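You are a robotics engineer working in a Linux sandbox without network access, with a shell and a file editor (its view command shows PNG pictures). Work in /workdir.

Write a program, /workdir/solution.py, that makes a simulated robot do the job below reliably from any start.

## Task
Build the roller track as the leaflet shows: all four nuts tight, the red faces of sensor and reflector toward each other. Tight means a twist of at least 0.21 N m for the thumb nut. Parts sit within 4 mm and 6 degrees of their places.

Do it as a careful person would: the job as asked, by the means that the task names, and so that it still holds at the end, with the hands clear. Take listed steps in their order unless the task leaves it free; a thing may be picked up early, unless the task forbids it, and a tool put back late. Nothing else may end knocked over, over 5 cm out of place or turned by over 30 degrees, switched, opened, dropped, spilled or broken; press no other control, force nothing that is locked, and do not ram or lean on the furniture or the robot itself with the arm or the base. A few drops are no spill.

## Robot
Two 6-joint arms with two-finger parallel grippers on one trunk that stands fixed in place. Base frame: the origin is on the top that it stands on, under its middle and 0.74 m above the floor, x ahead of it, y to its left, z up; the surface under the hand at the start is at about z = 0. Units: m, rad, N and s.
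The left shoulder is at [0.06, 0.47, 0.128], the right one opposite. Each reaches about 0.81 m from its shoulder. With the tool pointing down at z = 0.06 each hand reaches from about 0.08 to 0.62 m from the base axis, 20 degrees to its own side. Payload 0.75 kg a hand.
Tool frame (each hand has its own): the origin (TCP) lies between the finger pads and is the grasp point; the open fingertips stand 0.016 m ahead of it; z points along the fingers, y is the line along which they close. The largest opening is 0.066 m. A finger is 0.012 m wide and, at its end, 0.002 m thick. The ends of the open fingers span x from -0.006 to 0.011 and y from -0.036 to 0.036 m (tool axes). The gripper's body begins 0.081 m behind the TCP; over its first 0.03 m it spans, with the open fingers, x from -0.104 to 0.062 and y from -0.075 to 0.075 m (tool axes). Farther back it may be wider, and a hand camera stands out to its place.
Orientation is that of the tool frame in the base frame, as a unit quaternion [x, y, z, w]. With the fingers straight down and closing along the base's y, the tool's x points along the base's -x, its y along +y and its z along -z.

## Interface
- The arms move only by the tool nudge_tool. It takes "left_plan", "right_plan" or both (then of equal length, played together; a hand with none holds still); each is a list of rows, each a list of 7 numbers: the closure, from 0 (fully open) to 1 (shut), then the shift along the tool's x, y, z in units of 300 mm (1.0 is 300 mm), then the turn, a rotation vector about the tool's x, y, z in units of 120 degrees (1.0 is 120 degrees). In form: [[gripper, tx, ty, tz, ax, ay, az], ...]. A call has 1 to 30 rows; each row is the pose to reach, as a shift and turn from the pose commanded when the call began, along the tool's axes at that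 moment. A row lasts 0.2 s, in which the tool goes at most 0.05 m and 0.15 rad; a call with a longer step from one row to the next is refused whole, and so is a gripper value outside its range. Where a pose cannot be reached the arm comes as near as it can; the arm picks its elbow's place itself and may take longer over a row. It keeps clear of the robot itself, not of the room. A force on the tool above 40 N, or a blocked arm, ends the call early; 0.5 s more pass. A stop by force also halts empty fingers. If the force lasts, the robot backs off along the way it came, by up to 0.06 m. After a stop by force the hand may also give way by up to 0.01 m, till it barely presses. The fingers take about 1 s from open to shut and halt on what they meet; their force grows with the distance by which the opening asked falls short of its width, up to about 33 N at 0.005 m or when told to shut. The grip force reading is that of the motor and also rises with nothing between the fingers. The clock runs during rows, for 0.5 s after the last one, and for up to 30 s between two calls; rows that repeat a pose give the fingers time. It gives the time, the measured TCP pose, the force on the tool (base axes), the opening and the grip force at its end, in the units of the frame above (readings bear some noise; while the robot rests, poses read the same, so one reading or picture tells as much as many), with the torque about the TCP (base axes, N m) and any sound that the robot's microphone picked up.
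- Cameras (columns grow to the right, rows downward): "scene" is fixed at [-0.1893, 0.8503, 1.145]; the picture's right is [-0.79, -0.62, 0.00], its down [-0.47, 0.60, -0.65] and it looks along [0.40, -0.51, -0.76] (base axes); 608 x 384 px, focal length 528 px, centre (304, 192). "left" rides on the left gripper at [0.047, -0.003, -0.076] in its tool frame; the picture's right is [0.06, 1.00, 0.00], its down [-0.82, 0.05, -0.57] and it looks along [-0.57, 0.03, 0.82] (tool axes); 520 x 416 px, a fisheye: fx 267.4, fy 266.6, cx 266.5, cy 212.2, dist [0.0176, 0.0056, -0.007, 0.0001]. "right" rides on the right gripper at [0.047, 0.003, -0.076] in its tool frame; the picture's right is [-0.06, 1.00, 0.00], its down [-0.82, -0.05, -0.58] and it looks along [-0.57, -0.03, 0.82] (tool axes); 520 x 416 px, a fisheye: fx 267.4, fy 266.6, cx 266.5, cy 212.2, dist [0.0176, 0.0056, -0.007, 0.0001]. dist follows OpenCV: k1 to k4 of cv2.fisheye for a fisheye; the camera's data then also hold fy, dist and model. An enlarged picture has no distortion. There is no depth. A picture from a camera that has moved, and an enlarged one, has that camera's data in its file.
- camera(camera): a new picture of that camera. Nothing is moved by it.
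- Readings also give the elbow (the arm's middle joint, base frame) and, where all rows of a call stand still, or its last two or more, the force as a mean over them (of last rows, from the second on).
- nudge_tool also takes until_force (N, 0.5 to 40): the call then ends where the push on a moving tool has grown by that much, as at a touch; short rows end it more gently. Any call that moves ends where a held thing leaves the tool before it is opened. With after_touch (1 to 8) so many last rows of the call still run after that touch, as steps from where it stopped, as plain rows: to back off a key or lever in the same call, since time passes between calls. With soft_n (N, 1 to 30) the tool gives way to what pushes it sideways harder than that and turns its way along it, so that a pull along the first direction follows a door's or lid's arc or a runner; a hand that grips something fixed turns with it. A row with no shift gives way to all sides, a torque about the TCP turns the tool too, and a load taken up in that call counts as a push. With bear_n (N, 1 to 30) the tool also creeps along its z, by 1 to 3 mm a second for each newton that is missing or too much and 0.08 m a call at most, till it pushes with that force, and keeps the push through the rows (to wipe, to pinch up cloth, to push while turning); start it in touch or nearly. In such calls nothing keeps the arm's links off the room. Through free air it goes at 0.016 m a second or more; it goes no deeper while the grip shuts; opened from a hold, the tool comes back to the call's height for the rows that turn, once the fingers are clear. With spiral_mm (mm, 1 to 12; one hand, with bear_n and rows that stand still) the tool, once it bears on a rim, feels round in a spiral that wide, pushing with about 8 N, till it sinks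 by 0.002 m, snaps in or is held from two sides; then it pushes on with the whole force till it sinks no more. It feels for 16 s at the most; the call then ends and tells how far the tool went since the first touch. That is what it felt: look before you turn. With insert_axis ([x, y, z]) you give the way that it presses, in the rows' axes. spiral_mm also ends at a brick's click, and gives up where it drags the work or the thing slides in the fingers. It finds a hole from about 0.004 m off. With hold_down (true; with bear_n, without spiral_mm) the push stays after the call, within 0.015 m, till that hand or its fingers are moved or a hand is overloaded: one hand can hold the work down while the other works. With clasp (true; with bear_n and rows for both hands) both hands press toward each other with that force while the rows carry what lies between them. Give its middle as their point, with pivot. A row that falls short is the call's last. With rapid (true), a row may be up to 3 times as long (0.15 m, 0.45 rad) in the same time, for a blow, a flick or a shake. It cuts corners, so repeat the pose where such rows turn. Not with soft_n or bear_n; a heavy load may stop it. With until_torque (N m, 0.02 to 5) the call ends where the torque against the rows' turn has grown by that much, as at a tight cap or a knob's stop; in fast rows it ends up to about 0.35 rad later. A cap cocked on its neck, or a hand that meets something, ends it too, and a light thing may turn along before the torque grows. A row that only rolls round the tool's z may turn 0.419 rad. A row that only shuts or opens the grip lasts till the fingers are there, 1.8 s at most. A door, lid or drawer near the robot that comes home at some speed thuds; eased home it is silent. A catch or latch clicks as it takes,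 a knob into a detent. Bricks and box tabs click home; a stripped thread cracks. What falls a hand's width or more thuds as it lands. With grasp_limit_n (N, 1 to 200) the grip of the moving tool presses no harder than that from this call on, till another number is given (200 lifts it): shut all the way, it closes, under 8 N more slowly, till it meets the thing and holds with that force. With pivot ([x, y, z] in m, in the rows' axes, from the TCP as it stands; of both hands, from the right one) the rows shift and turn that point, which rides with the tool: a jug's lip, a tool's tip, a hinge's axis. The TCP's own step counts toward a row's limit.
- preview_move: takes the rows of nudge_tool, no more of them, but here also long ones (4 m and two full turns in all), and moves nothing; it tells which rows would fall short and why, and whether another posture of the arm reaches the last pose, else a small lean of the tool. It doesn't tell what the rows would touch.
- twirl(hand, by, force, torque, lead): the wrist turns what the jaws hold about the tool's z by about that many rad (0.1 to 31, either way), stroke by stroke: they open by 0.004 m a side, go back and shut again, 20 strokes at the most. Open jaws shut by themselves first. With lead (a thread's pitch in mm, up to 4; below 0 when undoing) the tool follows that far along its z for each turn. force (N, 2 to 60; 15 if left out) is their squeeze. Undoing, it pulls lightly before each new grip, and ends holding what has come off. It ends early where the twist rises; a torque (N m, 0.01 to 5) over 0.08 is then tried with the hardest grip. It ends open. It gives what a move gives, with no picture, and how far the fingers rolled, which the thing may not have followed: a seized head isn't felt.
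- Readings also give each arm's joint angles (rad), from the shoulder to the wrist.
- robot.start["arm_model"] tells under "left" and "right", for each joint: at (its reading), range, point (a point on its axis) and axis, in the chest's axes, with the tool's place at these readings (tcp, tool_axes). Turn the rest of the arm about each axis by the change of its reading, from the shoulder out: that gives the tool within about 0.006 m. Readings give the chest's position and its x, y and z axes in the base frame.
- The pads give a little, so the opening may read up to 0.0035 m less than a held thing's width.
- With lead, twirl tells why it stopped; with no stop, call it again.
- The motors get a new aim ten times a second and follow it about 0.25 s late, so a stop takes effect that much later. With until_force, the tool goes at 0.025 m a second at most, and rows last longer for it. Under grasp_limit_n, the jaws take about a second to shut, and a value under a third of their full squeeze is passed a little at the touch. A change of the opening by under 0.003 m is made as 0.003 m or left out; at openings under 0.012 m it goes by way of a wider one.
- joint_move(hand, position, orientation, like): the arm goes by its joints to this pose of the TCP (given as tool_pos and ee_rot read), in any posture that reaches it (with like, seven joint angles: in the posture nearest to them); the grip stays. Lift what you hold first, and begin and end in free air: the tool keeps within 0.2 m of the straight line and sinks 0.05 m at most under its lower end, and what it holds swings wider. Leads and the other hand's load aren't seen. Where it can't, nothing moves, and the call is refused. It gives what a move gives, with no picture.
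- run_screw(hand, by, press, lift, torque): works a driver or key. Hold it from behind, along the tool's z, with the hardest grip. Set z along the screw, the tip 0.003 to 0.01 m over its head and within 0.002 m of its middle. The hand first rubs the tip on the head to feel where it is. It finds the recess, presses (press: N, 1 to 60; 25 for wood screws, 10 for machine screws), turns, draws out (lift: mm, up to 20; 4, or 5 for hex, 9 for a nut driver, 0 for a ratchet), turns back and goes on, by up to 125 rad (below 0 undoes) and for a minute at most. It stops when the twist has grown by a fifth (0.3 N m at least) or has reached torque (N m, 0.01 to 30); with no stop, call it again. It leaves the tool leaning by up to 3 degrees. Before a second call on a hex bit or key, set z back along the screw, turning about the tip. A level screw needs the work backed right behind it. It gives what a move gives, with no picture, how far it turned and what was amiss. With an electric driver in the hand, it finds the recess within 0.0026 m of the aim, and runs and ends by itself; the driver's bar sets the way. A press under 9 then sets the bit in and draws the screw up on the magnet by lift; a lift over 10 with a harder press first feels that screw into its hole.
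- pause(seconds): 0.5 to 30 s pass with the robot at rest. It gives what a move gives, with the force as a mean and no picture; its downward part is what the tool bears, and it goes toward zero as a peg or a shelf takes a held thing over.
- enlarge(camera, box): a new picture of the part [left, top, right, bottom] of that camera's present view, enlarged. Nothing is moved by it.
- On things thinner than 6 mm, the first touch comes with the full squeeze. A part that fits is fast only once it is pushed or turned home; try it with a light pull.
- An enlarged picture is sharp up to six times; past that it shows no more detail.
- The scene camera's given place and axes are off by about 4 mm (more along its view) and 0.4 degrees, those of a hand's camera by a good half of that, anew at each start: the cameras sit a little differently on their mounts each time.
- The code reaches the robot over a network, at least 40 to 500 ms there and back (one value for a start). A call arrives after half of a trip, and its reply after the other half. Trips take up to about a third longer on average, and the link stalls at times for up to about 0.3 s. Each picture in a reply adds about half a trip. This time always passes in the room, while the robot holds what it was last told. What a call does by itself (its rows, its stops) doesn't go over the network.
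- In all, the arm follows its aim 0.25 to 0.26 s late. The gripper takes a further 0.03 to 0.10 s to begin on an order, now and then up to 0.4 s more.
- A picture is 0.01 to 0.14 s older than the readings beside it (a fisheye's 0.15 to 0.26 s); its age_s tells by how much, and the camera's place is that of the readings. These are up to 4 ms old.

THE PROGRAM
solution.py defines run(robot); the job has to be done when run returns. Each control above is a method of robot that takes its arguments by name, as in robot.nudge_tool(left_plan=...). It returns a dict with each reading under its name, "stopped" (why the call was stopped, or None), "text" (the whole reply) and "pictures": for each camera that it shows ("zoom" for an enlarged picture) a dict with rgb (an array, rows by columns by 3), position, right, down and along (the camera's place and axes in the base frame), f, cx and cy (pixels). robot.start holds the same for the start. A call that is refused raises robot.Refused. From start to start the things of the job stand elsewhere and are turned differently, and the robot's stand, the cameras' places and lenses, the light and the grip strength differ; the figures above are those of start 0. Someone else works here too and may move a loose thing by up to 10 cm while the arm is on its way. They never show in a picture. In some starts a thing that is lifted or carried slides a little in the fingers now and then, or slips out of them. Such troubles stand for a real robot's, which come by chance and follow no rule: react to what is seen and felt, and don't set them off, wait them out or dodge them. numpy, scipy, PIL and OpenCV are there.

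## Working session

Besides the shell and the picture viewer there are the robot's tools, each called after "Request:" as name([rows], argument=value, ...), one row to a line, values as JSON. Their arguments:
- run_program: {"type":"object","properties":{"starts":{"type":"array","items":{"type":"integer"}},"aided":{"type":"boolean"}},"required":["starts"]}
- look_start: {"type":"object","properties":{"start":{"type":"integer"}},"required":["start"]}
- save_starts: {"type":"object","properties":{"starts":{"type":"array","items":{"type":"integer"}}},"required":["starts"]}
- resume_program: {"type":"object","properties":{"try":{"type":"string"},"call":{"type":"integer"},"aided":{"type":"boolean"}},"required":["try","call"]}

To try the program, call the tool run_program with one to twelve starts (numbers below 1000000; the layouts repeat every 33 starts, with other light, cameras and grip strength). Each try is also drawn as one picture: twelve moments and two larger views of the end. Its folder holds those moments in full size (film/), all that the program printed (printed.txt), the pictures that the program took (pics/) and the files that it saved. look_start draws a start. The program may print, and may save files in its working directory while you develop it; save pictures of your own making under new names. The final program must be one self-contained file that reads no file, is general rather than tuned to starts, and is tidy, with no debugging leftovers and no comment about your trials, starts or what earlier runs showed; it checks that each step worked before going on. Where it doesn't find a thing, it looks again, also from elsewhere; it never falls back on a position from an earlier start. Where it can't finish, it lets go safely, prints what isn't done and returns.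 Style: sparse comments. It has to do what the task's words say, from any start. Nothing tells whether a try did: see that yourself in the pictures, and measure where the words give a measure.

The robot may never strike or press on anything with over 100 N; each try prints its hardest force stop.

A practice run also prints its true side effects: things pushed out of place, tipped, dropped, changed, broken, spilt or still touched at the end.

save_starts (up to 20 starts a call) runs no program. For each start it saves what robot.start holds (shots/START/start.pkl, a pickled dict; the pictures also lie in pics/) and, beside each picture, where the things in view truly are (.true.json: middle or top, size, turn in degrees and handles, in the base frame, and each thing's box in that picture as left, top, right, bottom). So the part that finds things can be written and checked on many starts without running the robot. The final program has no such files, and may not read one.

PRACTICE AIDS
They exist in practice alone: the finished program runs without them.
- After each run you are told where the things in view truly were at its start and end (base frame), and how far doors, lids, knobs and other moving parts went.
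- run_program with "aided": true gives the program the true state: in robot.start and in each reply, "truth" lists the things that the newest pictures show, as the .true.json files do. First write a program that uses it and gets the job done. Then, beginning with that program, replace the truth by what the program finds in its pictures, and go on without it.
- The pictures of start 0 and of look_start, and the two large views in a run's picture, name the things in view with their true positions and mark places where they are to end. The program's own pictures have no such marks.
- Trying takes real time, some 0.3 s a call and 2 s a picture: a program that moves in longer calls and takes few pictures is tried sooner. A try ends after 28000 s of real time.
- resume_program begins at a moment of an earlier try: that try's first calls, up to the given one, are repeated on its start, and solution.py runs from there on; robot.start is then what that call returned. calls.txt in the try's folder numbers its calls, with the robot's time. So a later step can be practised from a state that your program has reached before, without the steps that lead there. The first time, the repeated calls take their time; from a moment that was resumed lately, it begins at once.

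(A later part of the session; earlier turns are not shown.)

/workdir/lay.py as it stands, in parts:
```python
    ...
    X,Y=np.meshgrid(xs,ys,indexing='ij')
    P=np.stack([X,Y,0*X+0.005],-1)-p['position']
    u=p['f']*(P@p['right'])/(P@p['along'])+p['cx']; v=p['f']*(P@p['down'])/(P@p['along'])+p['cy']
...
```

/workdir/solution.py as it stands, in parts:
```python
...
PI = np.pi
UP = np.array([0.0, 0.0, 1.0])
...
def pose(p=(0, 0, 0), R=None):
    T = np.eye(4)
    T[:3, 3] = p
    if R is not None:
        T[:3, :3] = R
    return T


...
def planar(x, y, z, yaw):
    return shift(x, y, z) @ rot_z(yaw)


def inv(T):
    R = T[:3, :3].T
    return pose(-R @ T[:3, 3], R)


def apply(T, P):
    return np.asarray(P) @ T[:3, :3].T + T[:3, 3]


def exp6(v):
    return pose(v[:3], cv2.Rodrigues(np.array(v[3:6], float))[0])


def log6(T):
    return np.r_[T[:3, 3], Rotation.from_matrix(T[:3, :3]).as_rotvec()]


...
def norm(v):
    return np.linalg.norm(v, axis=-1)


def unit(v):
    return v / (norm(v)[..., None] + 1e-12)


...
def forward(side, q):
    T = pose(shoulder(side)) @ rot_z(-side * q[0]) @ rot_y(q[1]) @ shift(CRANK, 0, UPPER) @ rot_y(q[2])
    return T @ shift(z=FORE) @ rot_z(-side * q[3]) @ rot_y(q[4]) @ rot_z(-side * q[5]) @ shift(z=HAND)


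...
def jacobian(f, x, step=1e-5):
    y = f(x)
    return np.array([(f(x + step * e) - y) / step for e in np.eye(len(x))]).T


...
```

View /workdir/v/a.png

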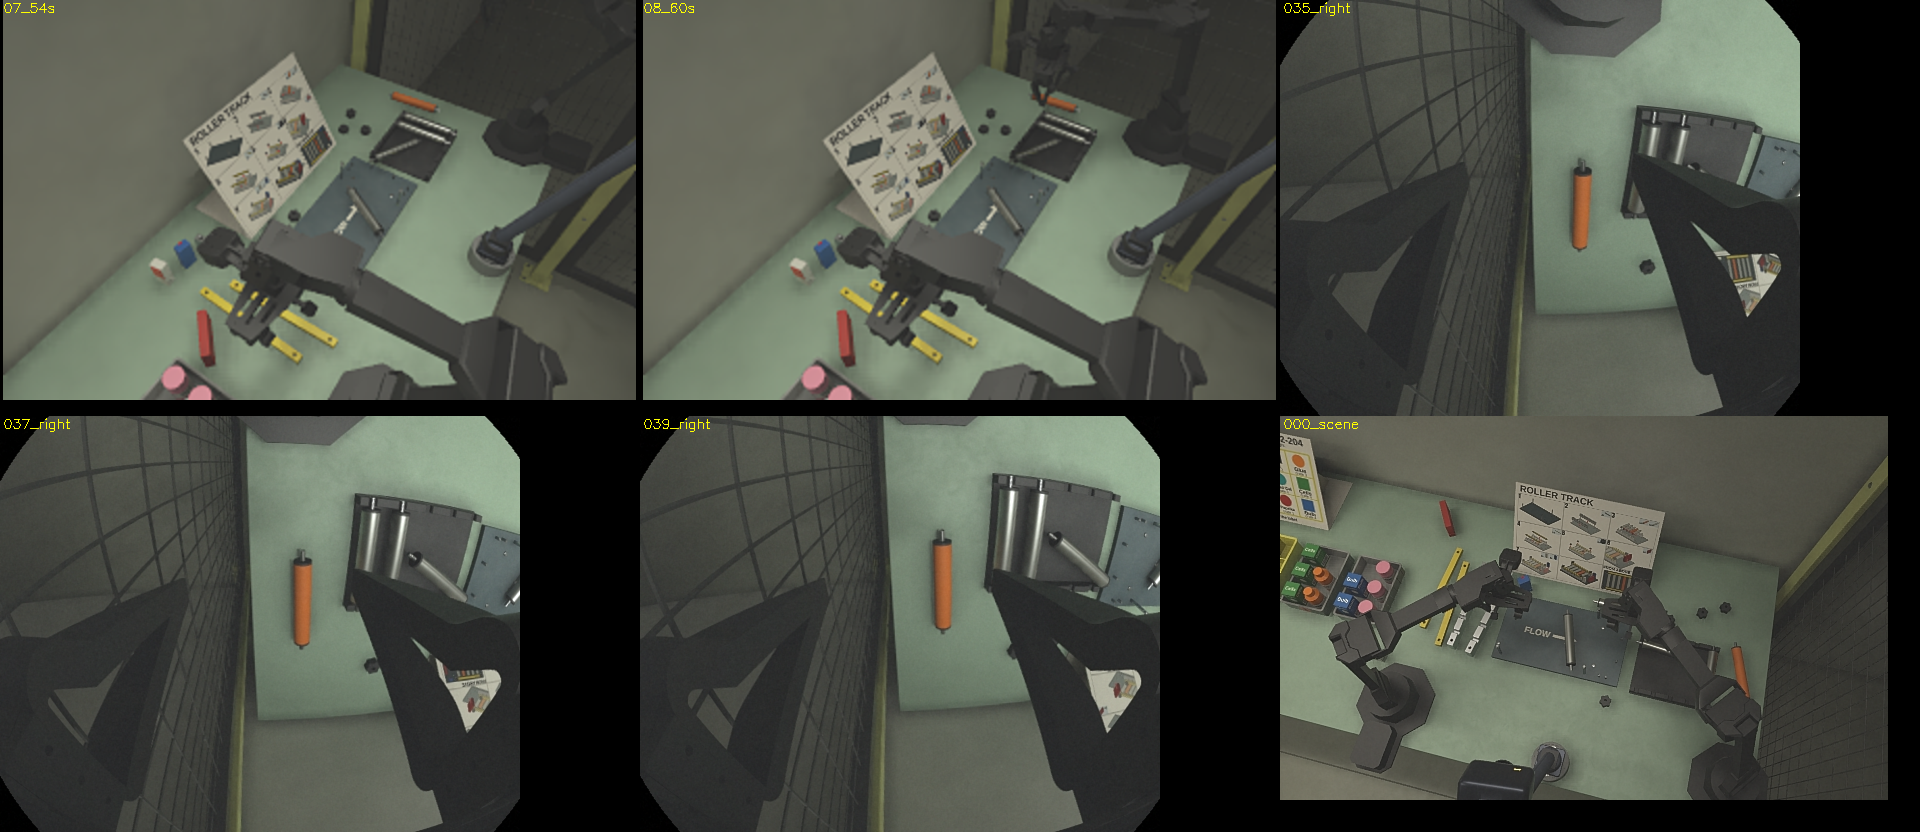

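```bash
cd /workdir
cat > src/b_vision.py <<'E'
# ------------------------------------------------------------------ vision

def ramp(v, low, high):
    return np.clip((v - low) / (high - low), 0, 1)


def bench_colour(pictures):
    """The colour of the green bench top in a camera; all other colours are judged against it."""
    c = np.concatenate([cv2.blur(p[:200, 60:-60].astype(np.float32), (5, 5))[::3, ::3].reshape(-1, 3) for p in pictures]) + 2
    red, blue = np.log(c[:, 0] / c[:, 1]), np.log(c[:, 2] / c[:, 1])
    green = -(red + blue) / 2
    plain = (np.abs(red - blue) < 0.35) & (green < 0.42) & (c[:, 1] > 0.55 * np.percentile(c[:, 1], 85))
    pick = plain & (np.abs(green - np.percentile(green[plain], 75)) < 0.03)
    return np.median(c[pick], axis=0)


def tones(c):
    """Redness, blueness and lightness of colours that are given relative to the bench top."""
    c = np.log(c + 0.04)
    return c[..., 0] - c[..., 1], c[..., 2] - c[..., 1], c.mean(-1)


def colour(kind, c):
    r, b, light = tones(c)
    if kind == "bench":
        return ramp(np.hypot(r, b), 0.17, 0.07) * ramp(light, -1.0, -0.6)
    if kind == "plate":
        return ramp(b - 0.3 * r, 0.04, 0.14) * ramp(light, -0.1, -0.35) * ramp(r - b, 0.0, -0.06) * ramp(b, 0.65, 0.5)
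    if kind == "pale":
        return ramp(r + b, 0.1, 0.22) * ramp(np.abs(r - b), 0.3, 0.2) * ramp(light, -0.7, -0.2) * ramp(r, 0.5, 0.38)
    if kind == "yellow":
        return ramp(b, -0.2, -0.4) * ramp(r, 0.5, 0.4) * ramp(r, 0.0, 0.08)
    if kind == "orange":
        return ramp(r, 0.4, 0.55) * ramp(b, -0.1, -0.25)
    if kind == "red":
        return ramp(r, 0.5, 0.75) * ramp(b, -0.25, -0.1)
    if kind == "blue":
        return ramp(b - r, 0.35, 0.6)
    if kind == "black":
        return ramp(light, -0.6, -0.95) * ramp(r + b, 0.05, 0.18) * ramp(np.abs(r - b), 0.25, 0.15)
    return np.ones(c.shape[:-1], np.float32)


class View:
    """A picture of a hand camera. Its pose follows the arm's calibration."""

    def __init__(self, arm, picture):
        self.arm, self.q, self.opening = arm, arm.q, arm.opening
        self.rgb = picture["rgb"]
        self.image = cv2.GaussianBlur(self.rgb.astype(np.float32), (0, 0), 0.7)
        self.focal = np.array([picture["f"], picture.get("fy", picture["f"])])
        self.centre = np.array([picture["cx"], picture["cy"]]) - 0.5
        self.dist = picture.get("dist")
        axes = Rotation.from_matrix(np.array([picture[k] for k in ("right", "down", "along")]).T).as_matrix()
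        self.on_tool = inv(forward(arm.side, arm.q)) @ pose(picture["position"], axes)
        self.update()
        self.free = np.full(self.rgb.shape[:2], 255, np.uint8)
        v, u = np.mgrid[:self.rgb.shape[0], :self.rgb.shape[1]]
        self.free[np.hypot(u - self.centre[0], v - self.centre[1]) > 1.0 * self.focal[0]] = 0
        for finger in fingers(self.opening):
            self.cover(apply(self.tool, finger))

    def placed(self, offsets, mount):
        return forward(self.arm.side, self.q + offsets) @ self.on_tool @ exp6(mount)

    def update(self):
        self.tool = forward(self.arm.side, self.q + self.arm.offsets)
        self.T = self.placed(self.arm.offsets, self.arm.mount)

    def project(self, P):
        Q = (P - self.T[:3, 3]) @ self.T[:3, :3]
        r = np.hypot(Q[..., 0], Q[..., 1]) + 1e-9
        t = np.minimum(np.arctan2(r, Q[..., 2]), 1.5)
        k, t2 = self.dist, t * t
        scale = t * (1 + t2 * (k[0] + t2 * (k[1] + t2 * (k[2] + t2 * k[3])))) / r
        return Q[..., :2] * scale[..., None] * self.focal + self.centre

    def cover(self, outline, margin=3):
        """Marks a closed outline in space as hiding what lies behind it."""
        dense = np.concatenate([np.linspace(a, b, 8) for a, b in zip(outline, np.roll(outline, -1, 0))])
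        pixels = [np.round(self.project(dense)).astype(np.int32)]
        cv2.fillPoly(self.free, pixels, 0)
        cv2.polylines(self.free, pixels, True, 0, 2 * margin)

    def lookup(self, image, uv):
        flat = uv.reshape(-1, 2).astype(np.float32)
        count = len(flat)
        grid = np.pad(flat, ((0, -count % 256 or 256 * (count == 0)), (0, 0))).reshape(-1, 256, 2)
        values = cv2.remap(image, grid, None, cv2.INTER_LINEAR)
        return values.reshape(-1, *image.shape[2:])[:count].reshape(*uv.shape[:-1], *image.shape[2:])

    def colours(self, uv):
        return self.lookup(self.image, uv) / self.arm.bench

    def sees(self, uv):
        return self.lookup(self.free, uv) > 250


def fingers(opening):
    """Outlines of the fingers in the tool frame, as the hand's camera sees them."""
    shape = np.array([[-0.006, 0, 0.016], [0.008, 0, 0.016], [0.008, 0.004, 0.016], [0.014, 0.02, -0.022],
                      [0.016, 0.032, -0.04], [0.016, 0.06, -0.07], [-0.02, 0.03, -0.08], [-0.016, 0, -0.07]])
    return [(shape + [0, opening / 2, 0]) * [1, s, 1] for s in (1, -1)]


class Edges:
    """Points on the edges of a thing, with their directions and the colours to be seen inside and outside."""

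    def __init__(self):
        self.parts = []

    def add(self, points, along, outward, inside, outside="any"):
        points = np.atleast_2d(points)
        self.parts.append((points, np.broadcast_to(along, points.shape), np.broadcast_to(outward, points.shape), inside, outside))

    def line(self, a, b, outward, inside, outside="any", step=0.004):
        a, b = np.asarray(a, float), np.asarray(b, float)
        n = max(1, int(norm(b - a) / step))
        self.add(a + (b - a) * ((np.arange(n) + 0.5) / n)[:, None], unit(b - a), outward, inside, outside)

    def polygon(self, corners, z, inside, outside="any", step=0.004):
        corners = np.c_[corners, np.full(len(corners), z)]
        for a, b in zip(corners, np.roll(corners, -1, 0)):
            self.line(a, b, np.cross(unit(b - a), UP), inside, outside, step)

    def box(self, eye, low, high, inside, outside="any", step=0.004):
        """The silhouette of a box as seen from eye."""
        ends = np.array([low, high], float)
        for i, j, k in ((0, 1, 2), (1, 2, 0), (2, 0, 1)):
            for m, n in itertools.product((0, 1), repeat=2):
                if ((eye[j] - ends[m, j]) * (2 * m - 1) > 0) != ((eye[k] - ends[n, k]) * (2 * n - 1) > 0):
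                    line, outward = ends.copy(), np.zeros(3)
                    line[:, j], line[:, k] = ends[m, j], ends[n, k]
                    outward[j], outward[k] = 2 * m - 1, 2 * n - 1
                    self.line(line[0], line[1], outward, inside, outside, step)

    def arrays(self):
        points, along, outward = (np.concatenate([p[i] for p in self.parts]) for i in range(3))
        cues = np.concatenate([[p[3] + " " + p[4]] * len(p[0]) for p in self.parts])
        return points, along, outward, cues


def hidden(eye, points, boxes):
    """Which points lie behind one of the boxes (pose, low corner, high corner), seen from eye."""
    behind = np.zeros(len(points), bool)
    for T, low, high in boxes:
        back = inv(T)
        start = apply(back, eye)
        way = apply(back, points) - start
        way[np.abs(way) < 1e-9] = 1e-9
        a, b = (low - start) / way, (high - start) / way
        enter, leave = np.minimum(a, b).max(1), np.maximum(a, b).min(1)
        behind |= (enter < leave) & (enter > 0) & (enter < 0.995)
    return behind


def trace(view, edges, T, reach, boxes=()):
    """Searches across each visible model edge. Gives points, pixels found, normals and their quality."""
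    points, along, outward, cues = edges(apply(inv(T), view.T[:3, 3])).arrays()
    uv = view.project(apply(T, points))
    keep = view.sees(uv)
    keep[keep] = ~hidden(view.T[:3, 3], apply(T, points[keep]), boxes)
    points, along, outward, cues, uv = points[keep], along[keep], outward[keep], cues[keep], uv[keep]
    tangent = unit(view.project(apply(T, points + along * 1e-4)) - uv)
    normal = tangent[:, ::-1] * [1, -1]
    normal *= np.where(((view.project(apply(T, points + outward * 1e-4)) - uv) * normal).sum(1) < 0, -1, 1)[:, None]
    step, pad = 0.5, 5
    s = np.arange(-int(reach / step) - pad, int(reach / step) + pad + 1) * step
    line = uv[:, None] + s[:, None] * normal[:, None]
    c = sum(view.colours(line + k * tangent[:, None]) for k in (-1.2, 0, 1.2)) / 3
    change = norm(c[:, pad + 2:2 - pad] - c[:, pad - 2:-2 - pad])
    fits = np.zeros_like(change)
    for cue in np.unique(cues):
        inside, outside = cue.split()
        rows = cues == cue
        inner, outer = c[rows, :-2 * pad], c[rows, 2 * pad:]
        if inside == "light":
            fits[rows] = ramp(tones(inner)[2] - tones(outer)[2], 0.05, 0.25)
        elif inside == "dark":
            fits[rows] = ramp(tones(outer)[2] - tones(inner)[2], 0.05, 0.25)
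        elif inside == "any":
            fits[rows] = ramp(norm(inner - outer) / norm(inner + outer + 0.1), 0.03, 0.1)
        else:
            fits[rows] = np.maximum(colour(inside, inner) - 0.8 * colour(inside, outer), 0)
        fits[rows] *= colour(outside, outer)
    peak = np.zeros_like(change, bool)
    peak[:, 1:-1] = (change[:, 1:-1] >= change[:, :-2]) & (change[:, 1:-1] > change[:, 2:])
    s, line = s[pad:-pad], line[:, pad:-pad]
    quality = fits * peak * view.sees(line) * ramp(change, 0.02, 0.08)
    best = np.clip((quality * np.sqrt(change) * np.exp(-0.7 * (s / reach) ** 2)).argmax(1), 1, len(s) - 2)
    i = np.arange(len(best))
    a, b, d = change[i, best - 1], change[i, best], change[i, best + 1]
    found = s[best] + step * np.clip((a - d) / (2 * np.minimum(a - 2 * b + d, -1e-6)), -1, 1)
    return points, uv + found[:, None] * normal, normal, quality[i, best]


class Fit:
    """The pose that brings a model's edges onto those in the views, starting from a guess with covariance."""

    def __init__(self, views, edges, guess, covariance, reaches=(7, 4, 2.5), boxes=()):
        prior = np.linalg.inv(covariance)
        T = guess
        for reach in reaches:
            found = [(view, *trace(view, edges, T, reach, boxes)) for view in views]
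            for _ in range(3):
                misses, rows, qualities = [], [], []
                for view, points, pixels, normal, quality in found:
                    at = [(view.project(apply(T, points + d)) * normal).sum(1) for d in np.r_[[[0, 0, 0]], np.eye(3) * 1e-5]]
                    slope = (np.array(at[1:]) - at[0]).T / 1e-5
                    misses.append(at[0] - (pixels * normal).sum(1))
                    rows.append(np.c_[slope, np.cross(points, slope)])
                    qualities.append(quality)
                miss, J, quality = np.concatenate(misses), np.concatenate(rows), np.concatenate(qualities)
                weight = quality / (1 + (miss / (0.3 * reach)) ** 2) ** 2 / (0.6 + 0.25 * reach) ** 2
                self.information, self.pull = J.T @ (J * weight[:, None]), J.T @ (miss * weight)
                step = -np.linalg.solve(self.information + prior, self.pull + prior @ log6(inv(guess) @ T))
                self.pull = self.pull + self.information @ step
                T = T @ exp6(step)
        self.T = T
        self.seen = len(miss)
        self.points = np.concatenate([f[1] for f in found])
        self.agree = quality * ramp(np.abs(miss), 2.0, 1.0)
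        self.support = self.agree.sum()
        self.score = self.support / max(self.seen, 1)
        self.covariance = np.linalg.inv(self.information + prior)


def spread(*sigmas):
    return np.diag(np.square(sigmas))


class Grid:
    """A raster over the bench; rows run along x and columns along y."""

    def __init__(self, low, high, cell):
        self.low, self.cell = np.array(low), cell
        x, y = np.meshgrid(np.arange(low[0], high[0], cell), np.arange(low[1], high[1], cell), indexing="ij")
        self.xy = np.stack([x, y], -1)

    def at(self, z):
        return np.concatenate([self.xy, np.full(self.xy.shape[:2] + (1,), z)], -1)

    def paint(self, view, z):
        """The view's colours on the level z, and how well it sees each cell."""
        points = self.at(z)
        uv = view.project(points)
        ray = view.T[:3, 3] - points
        steep = ray[..., 2] / norm(ray)
        return view.colours(uv), (view.sees(uv) * ramp(steep, 0.4, 0.9) * (0.3 / norm(ray))).astype(np.float32)

    def stencil(self, rectangles, yaw):
        """A kernel that takes the weighted means over rectangles (x0, x1, y0, y1, weight) turned by yaw."""
        n = int(max(np.hypot(max(map(abs, r[:2])), max(map(abs, r[2:4]))) for r in rectangles) / self.cell) + 2
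        i, j = np.mgrid[-n:n + 1, -n:n + 1] * self.cell
        x, y = i * np.cos(yaw) + j * np.sin(yaw), j * np.cos(yaw) - i * np.sin(yaw)
        kernel = np.zeros(x.shape)
        for x0, x1, y0, y1, weight in rectangles:
            area = np.clip(np.minimum(x - x0, x1 - x) / self.cell + 0.5, 0, 1) * np.clip(np.minimum(y - y0, y1 - y) / self.cell + 0.5, 0, 1)
            kernel += weight * area / area.sum()
        return kernel.astype(np.float32)

    def match(self, image, rectangles, yaw):
        return cv2.filter2D(image.astype(np.float32), -1, self.stencil(rectangles, yaw), borderType=cv2.BORDER_CONSTANT)

    def peaks(self, scores, yaws, count, least, apart):
        """The best (score, x, y, yaw) in a stack of score maps, one for each yaw."""
        scores = np.array(scores)
        best, which = scores.max(0), scores.argmax(0)
        found = []
        while len(found) < count:
            at = np.unravel_index(best.argmax(), best.shape)
            if best[at] < least:
                break
            yaw = yaws[which[at]]
            found.append((float(best[at]), *self.xy[at], yaw))
            d = self.xy - self.xy[at]
            best[(np.abs(d @ [np.cos(yaw), np.sin(yaw)]) < apart[0]) & (np.abs(d @ [-np.sin(yaw), np.cos(yaw)]) < apart[1])] = -9
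        return found


E
cat > src/c_calib.py <<'E'
# ------------------------------------------- the base plate and calibration
# Plate frame: origin amid the four studs at bench level, x along the flow, y toward the sensor's side.

PLATE_TOP, STUD_TOP = 0.012, 0.080
PLATE_LOW, PLATE_HIGH = np.array([-0.15, -0.105, 0.0]), np.array([0.225, 0.105, PLATE_TOP])
STUDS = [(x, y) for y in (0.088, -0.088) for x in (-0.125, 0.125)]
LETTERING = [np.array(outline) / 1000 for outline in (
    [(-64.2, 9.2), (-77.5, 9.2), (-77.5, -8.8), (-73.6, -8.8), (-73.6, -2.1), (-64.3, -2.1), (-64.3, 0.8), (-73.6, 0.8), (-73.6, 6.3), (-64.2, 6.3)],
    [(-61.3, 9.2), (-61.3, -8.8), (-47.8, -8.8), (-47.8, -5.8), (-57.5, -5.8), (-57.5, 9.2)],
    [(-36.6 + 9.3 * np.cos(a), 0.1 + 9.5 * np.sin(a)) for a in np.arange(14) * PI / 7],
    [(-36.6 + 5.4 * np.cos(a), 0.2 - 6.4 * np.sin(a)) for a in np.arange(10) * PI / 5],
    [(-26.2, 9.2), (-21.4, -8.8), (-17, -8.8), (-13.8, 4.6), (-10.6, -8.8), (-6, -8.8), (-1.3, 9.2), (-5.2, 9.2), (-8.2, -4.2), (-11.4, 9.2), (-15.8, 9.2), (-19.2, -4.6), (-22.2, 9.2)],
    [(80, 0), (47.8, 16), (47.8, 4), (7.8, 4), (7.8, -4), (47.8, -4), (47.8, -16)])]


def plate_edges(eye):
    edges = Edges()
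    for outline in LETTERING:
        edges.polygon(outline, PLATE_TOP, "light", step=0.005)
    corners = np.array([(-0.1497, -0.1047), (0.2247, -0.1047), (0.2247, 0.1047), (-0.1497, 0.1047)])
    for a, b in zip(corners, np.roll(corners, -1, 0)):
        outward = np.cross(np.r_[unit(b - a), 0], UP)
        z = 0.0006 if (eye[:2] - a) @ outward[:2] > 0 else PLATE_TOP - 0.0005
        edges.line([*a, z], [*b, z], outward, "dark", "bench", step=0.005)
    return edges


def plate_candidates(view, covariance_xy=None, around=None):
    """Rough poses of the plate in a view whose own pose is still uncertain."""
    grid = Grid((0.08, -0.62), (0.62, 0.42), 0.004)
    c, weight = grid.paint(view, PLATE_TOP)
    seen = weight > 0
    plate, bench, pale = (colour(kind, c) * seen for kind in ("plate", "bench", "pale"))
    body = [(-0.14, 0.215, -0.095, 0.095, 1.0), (-0.14, 0.215, 0.11, 0.14, -0.2), (-0.14, 0.215, -0.14, -0.11, -0.2),
            (-0.185, -0.155, -0.1, 0.1, -0.2), (0.23, 0.26, -0.1, 0.1, -0.1)]
    mark = [(-0.078, 0.075, -0.009, 0.009, 0.5), (-0.078, 0.075, 0.018, 0.03, -0.25), (-0.078, 0.075, -0.03, -0.018, -0.25)]
    yaws = -PI / 2 + np.radians(np.arange(-15, 16, 3))
    scores = [grid.match(plate - bench, body, a) + grid.match(pale, mark, a) for a in yaws]
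    return [planar(x, y, 0, yaw) for _, x, y, yaw in grid.peaks(scores, yaws, 3, 0.1, (0.02, 0.02))]


class Calibration:
    """Estimates the plate's pose and both arms' joint offsets and camera mounts from views of the plate."""

    ARM_SIGMA = [0.008, 0.008, 0.01, 0.06, 0.06, 0.03, 0.003, 0.003, 0.003, 0.006, 0.006, 0.006]
    JOINT_NOISE = 0.0012

    def __init__(self, arms):
        self.arms = arms
        self.records = []
        self.centre = np.r_[0.34, 0.0, -PI / 2, np.zeros(24)]
        self.sigma = np.r_[0.3, 0.5, 0.3, self.ARM_SIGMA, self.ARM_SIGMA]
        self.x = self.centre.copy()
        self.covariance = spread(*self.sigma)

    @property
    def plate(self):
        return planar(self.x[0], self.x[1], 0, self.x[2])

    def expected(self, view, x):
        """The plate's pose in the view's camera frame."""
        own = x[3:].reshape(2, 12)[self.arms.index(view.arm)]
        return inv(view.placed(own[:6], own[6:])) @ planar(x[0], x[1], 0, x[2])

    def slopes(self, view):
        back = inv(self.expected(view, self.x))
        J = jacobian(lambda x: log6(back @ self.expected(view, x)), self.x)
        joints = J[:, 3 + 12 * self.arms.index(view.arm):][:, :6]
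        return J, joints @ joints.T * self.JOINT_NOISE ** 2 + spread(*[0.0002] * 3, *[0.0005] * 3)

    def measure(self, view, boxes=()):
        """Fits the plate in a view, searching as widely as the calibration is still uncertain."""
        view.update()
        J, noise = self.slopes(view)
        covariance = J @ self.covariance @ J.T + noise
        doubt = np.sqrt(np.trace(covariance[:2, :2]))
        if doubt < 0.004:
            return Fit([view], plate_edges, self.plate, covariance, (7, 4, 2.5, 2), boxes), noise
        guesses = plate_candidates(view) + [self.plate]
        loose = covariance + spread(0.01, 0.01, 0.002, 0.01, 0.01, 0.03)
        fits = [Fit([view], plate_edges, T, loose, (16, 12, 9, 6, 4, 3), boxes) for T in guesses]
        near = [f for f in fits if log6(inv(self.plate) @ f.T) @ np.linalg.solve(loose, log6(inv(self.plate) @ f.T)) < 30]
        best = max(near or fits[-1:], key=lambda f: f.support)
        return Fit([view], plate_edges, best.T, loose, (4, 2.5, 2), boxes), noise

    def add(self, view, boxes=()):
        fit, noise = self.measure(view, boxes)
        if fit.support < 35 or fit.score < 0.35:
            return None
        spoil = np.linalg.inv(np.eye(6) + fit.information @ noise)
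        self.records.append((view, inv(fit.T) @ view.T, spoil @ fit.information, spoil @ fit.pull))
        self.solve()
        return fit

    def solve(self):
        for _ in range(3):
            H = np.diag(self.sigma ** -2.0)
            g = H @ (self.x - self.centre)
            for view, back, information, pull in self.records:
                miss = lambda x: log6(back @ self.expected(view, x))
                r, J = miss(self.x), jacobian(miss, self.x)
                trust = 1 / max(1.0, r @ information @ r / 15) if len(self.records) > 5 else 1.0
                H += trust * J.T @ information @ J
                g += trust * J.T @ (information @ r + pull)
            step = np.linalg.solve(H, g)
            self.x = self.x - step
            if np.abs(step).max() < 0.002:
                break
        self.covariance = np.linalg.inv(H)
        for arm, own in zip(self.arms, self.x[3:].reshape(2, 12)):
            arm.offsets, arm.mount = own[:6], own[6:]


E
cat > build.sh <<'E'
#!/bin/bash
cd /workdir; cat src/*.py > lib.py; cat src/*.py $1 > solution.py
E
chmod +x build.sh; ./build.sh; cat > off.py <<'E'
from lib import *
import pickle,glob,json,time
from lay import truth
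np.set_printoptions(suppress=True,linewidth=190,precision=1)
class FakeArm:
    def __init__(s,n): s.name=n; s.side=1 if n=='left' else -1; s.offsets=np.zeros(6); s.mount=np.zeros(6)
def load(f):
    L=[l for l in pickle.load(open(f,'rb')) if l[0] in('left','right')]
    arms=[FakeArm('left'),FakeArm('right')]; views=[]
    for n,q,rp,op,p,e in L:
        a=arms[n=='right']; a.q=q; a.opening=op; views.append(View(a,p))
    for a in arms: a.bench=bench_colour([v.rgb for v in views if v.arm is a][3:6])
    return arms,views
def draw(v,edges,T,im=None,col=(0,0,255),sc=1):
    if im is None:
        im=np.clip(v.rgb/v.arm.bench*[150,180,150],0,255).astype('u1')[...,::-1].copy()
        im[v.free==0]//=2
        if sc!=1: im=cv2.resize(im,None,fx=sc,fy=sc,interpolation=cv2.INTER_CUBIC)
    if edges is not None:
      for u in v.project(apply(T,edges(apply(inv(T),v.T[:3,3])).arrays()[0])): cv2.circle(im,tuple(np.int32(np.round((u+.5)*sc-.5))),0 if sc<2 else 1,col,-1)
    return im
def tile(ims,cols,f='v/a.png',sc=1):
    ims=list(ims)
    while len(ims)%cols: ims.append(ims[0]*0)
    im=np.vstack([np.hstack(ims[k:k+cols]) for k in range(0,len(ims),cols)])
    cv2.imwrite(f,im if sc==1 else cv2.resize(im,None,fx=sc,fy=sc,interpolation=cv2.INTER_AREA))
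def calibrated(s,log=False):
    arms,views=load(f'runs/011_start{s}/log.pkl'); C=Calibration(arms); txt=[]
    for i in (14,4,15,5,16,6,17,7,18,8,19,9):
        f=C.add(views[i]); txt.append('--' if f is None else f'{f.support:.0f}/{f.seen}')
    for v in views: v.update()
    if log: print(s,*txt)
    return arms,views,C
E
cat > t4.py <<'E'
from off import *
ims=[];out={}
for s in (1,4,5,6,9,17,21,22,30):
    t=time.time();arms,views,C=calibrated(s,True)
    print('  ',round(time.time()-t,1),C.x[:2]*1000,round(np.degrees(C.x[2]),1),C.x[3:15]*1000,C.x[15:]*1000)
    R=np.array([log6(b@C.expected(v,C.x)) for v,b,H,p in C.records]); print('   rms',np.sqrt((R**2).mean(0))*1000,'chi',np.array([r@c[2]@r for r,c in zip(R,C.records)]))
    ims.append(draw(views[8 if s%2 else 16],plate_edges,C.plate)); out[s]=(arms,views,C)
tile(ims[:8],4)
pickle.dump(out,open('v/cal.pkl','wb'))
E
python3 t4.py
```

```text
1 215/308 181/263 187/220 149/185 185/240 242/313 169/223 200/251 195/234 188/236 224/265 160/212
   3.4 [349.8 -56.4] -90.6 [  6.7   1.2  -9.5  11.7 -21.3  27.4  -1.2   2.7   0.5  -3.3  -0.4  -1.4] [  0.7   3.5  -5.  -33.7  29.1  53.2   1.4  -2.4  -2.8  -3.7  -0.9   1.6]
   rms [0.2 0.3 0.4 1.2 1.1 0.5] chi [0.5 1.4 0.2 0.4 0.6 0.5 0.6 0.4 0.1 0.2 0.2 0.1]
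4 82/215 -- -- -- -- 141/334 -- -- -- -- 50/91 --
   6.2 [ 272.3 -404.3] -94.7 [-15.1 -14.5  -9.8 -14.7   7.6   0.5   2.7  -1.7  -5.7  -2.9  -0.7  -1.2] [  0.3  -0.8   4.3 -15.5  -3.5  47.7 -13.2  -1.1   0.1  -6.4 -11.9  -3. ]
   rms [ 3.   2.3  4.2  9.3 11.6  3.6] chi [7.8 2.4 1.5]
5 211/295 182/218 214/271 100/130 130/180 213/309 135/186 118/157 144/191 180/236 182/235 91/129
   4.9 [ 350.6 -152. ] -90.0 [  1.4  -0.5  -0.3  -3.6  -1.2 -14.3  -0.1  -1.8  -1.4  -1.7  -2.9  -1.3] [-15.2  -0.5  -2.1  45.   -2.3  14.2  -2.3   1.3   2.3   2.   -1.5   0.2]
   rms [0.2 0.3 0.3 1.7 1.6 0.7] chi [1.4 0.5 0.3 0.6 0.6 0.6 0.2 0.2 0.2 0.3 0.3 0.1]
6 218/301 197/259 196/223 146/170 208/234 243/305 208/224 175/205 191/223 196/232 235/268 179/206
   5.7 [350.1 -54.2] -89.8 [-20.8   0.5  -2.5  46.9  17.2 -37.9  -3.5   2.    1.9  -1.1  -2.1   1.2] [ 11.8  -2.    1.8 -34.8  -4.6   1.2   1.3  -1.8  -1.8  -0.8  -1.2  -1. ]
   rms [0.3 0.2 0.4 1.7 1.5 0.5] chi [0.4 1.9 0.2 0.6 0.3 0.5 0.2 0.9 0.1 0.2 0.2 0.4]
9 199/292 93/181 189/236 96/155 48/67 193/321 80/92 86/103 85/115 86/160 105/141 43/56
   5.4 [ 354.8 -254.8] -89.6 [-20.7  -0.3   2.   69.5  -9.6  20.7   0.    1.6   0.3  -2.3   0.3  -0.8] [  6.6   1.8   8.5  -5.9 -35.6 -47.7  -1.8  -2.7   0.7  -6.8   2.3  -0.4]
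   rms [ 1.3  1.   3.2 13.5  9.5  9.2] chi [ 2.4 15.3  3.1  0.7  2.8  0.4  0.2  0.7  0.3  1.4  0.2  0. ]
17 -- 210/314 139/169 217/290 189/303 193/228 105/174 207/231 157/254 182/237 168/227 193/270
   5.4 [354.3  95. ] -90.4 [ -2.6  -6.5  -1.9  28.9 -28.7  11.3  -0.9  -1.7  -3.9  -0.6   1.9   1. ] [-12.9  -8.4   4.   28.4  -5.7 -71.1  -0.5   0.2  -3.   -3.    2.   -1.9]
   rms [0.2 0.9 1.6 6.8 2.5 1.7] chi [ 2.2 17.5  0.2  2.2  1.   0.3  0.3  0.4  0.4  0.3  0.3]
21 246/291 187/217 248/268 101/114 148/177 254/299 162/190 108/131 170/197 211/241 219/242 111/131
   4.2 [ 347.7 -150.9] -89.8 [ -9.8  -8.7   0.1  18.1  27.5 -69.1   0.2  -3.4  -2.4  -2.3  -4.    0.5] [-12.4  -5.8   2.9  47.8   9.2  37.3  -1.4  -0.9  -0.6  -1.3  -2.4   0.5]
   rms [0.2 0.3 0.4 1.4 2.  0.6] chi [1.5 0.6 0.4 0.6 0.3 0.6 0.2 0.3 0.2 0.1 0.3 0.1]
22 -- 206/291 124/166 232/266 165/307 216/248 103/178 210/244 153/241 180/248 127/182 171/253
   4.5 [339.3  97.6] -89.8 [-2.4 -4.6  0.1 -1.6 56.3 -6.4  0.1 -0.9  0.6 -4.  -0.1  0.2] [-0.9 -7.2  7.2 23.2 39.4 -5.2 -1.6  1.4  1.7 -1.4  0.3  0.3]
   rms [0.5 0.4 0.5 1.5 2.3 0.9] chi [2.1 1.9 0.7 2.1 0.5 0.4 0.2 1.9 0.8 0.6 0.4]
30 190/302 175/253 135/205 131/224 168/254 199/316 166/243 186/256 192/256 188/254 207/257 163/226
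   5.4 [355.3  -3.8] -90.7 [ 17.1  -2.1   2.4 -23.  -42.2  31.    2.8  -0.5  -1.1  -2.3   3.8   0.5] [-11.3  -3.7  -3.9  11.3  -2.5  55.2   0.2   0.1  -3.3  -0.2  -0.6   2.2]
   rms [0.5 0.3 0.5 3.8 1.9 1.1] chi [1.7 4.3 0.6 0.4 0.7 1.5 0.2 0.3 0.4 0.4 0.1 0.8]
```

View /workdir/v/a.png

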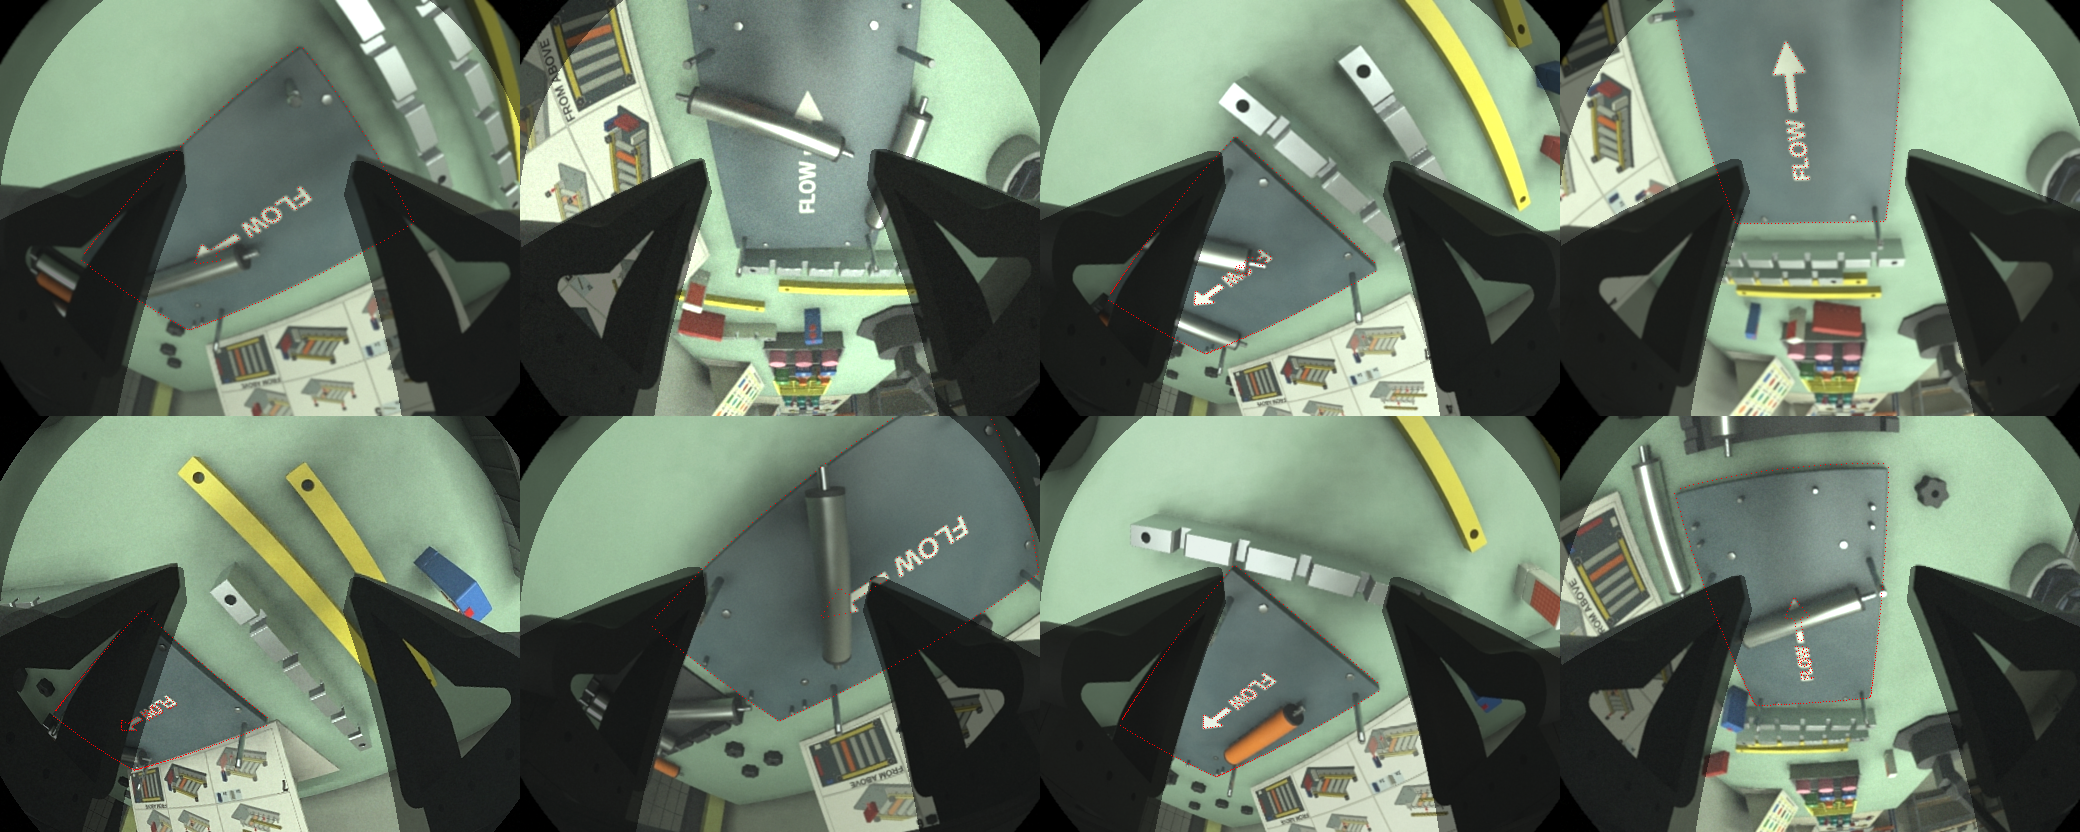

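```bash
cd /workdir && ls && wc -l src/*.py && cat build.sh
```

```text
build.sh
dev.py
exp1.py
kin.py
lay.py
lib.py
mont.py
off.py
pics
runs
shots
show.py
solution.py
src
start0
t1.py
t2.py
t3.py
t4.py
v
  247 src/a_base.py
  280 src/b_vision.py
  113 src/c_calib.py
  640 total
#!/bin/bash
cd /workdir; cat src/*.py > lib.py; cat src/*.py $1 > solution.py
```

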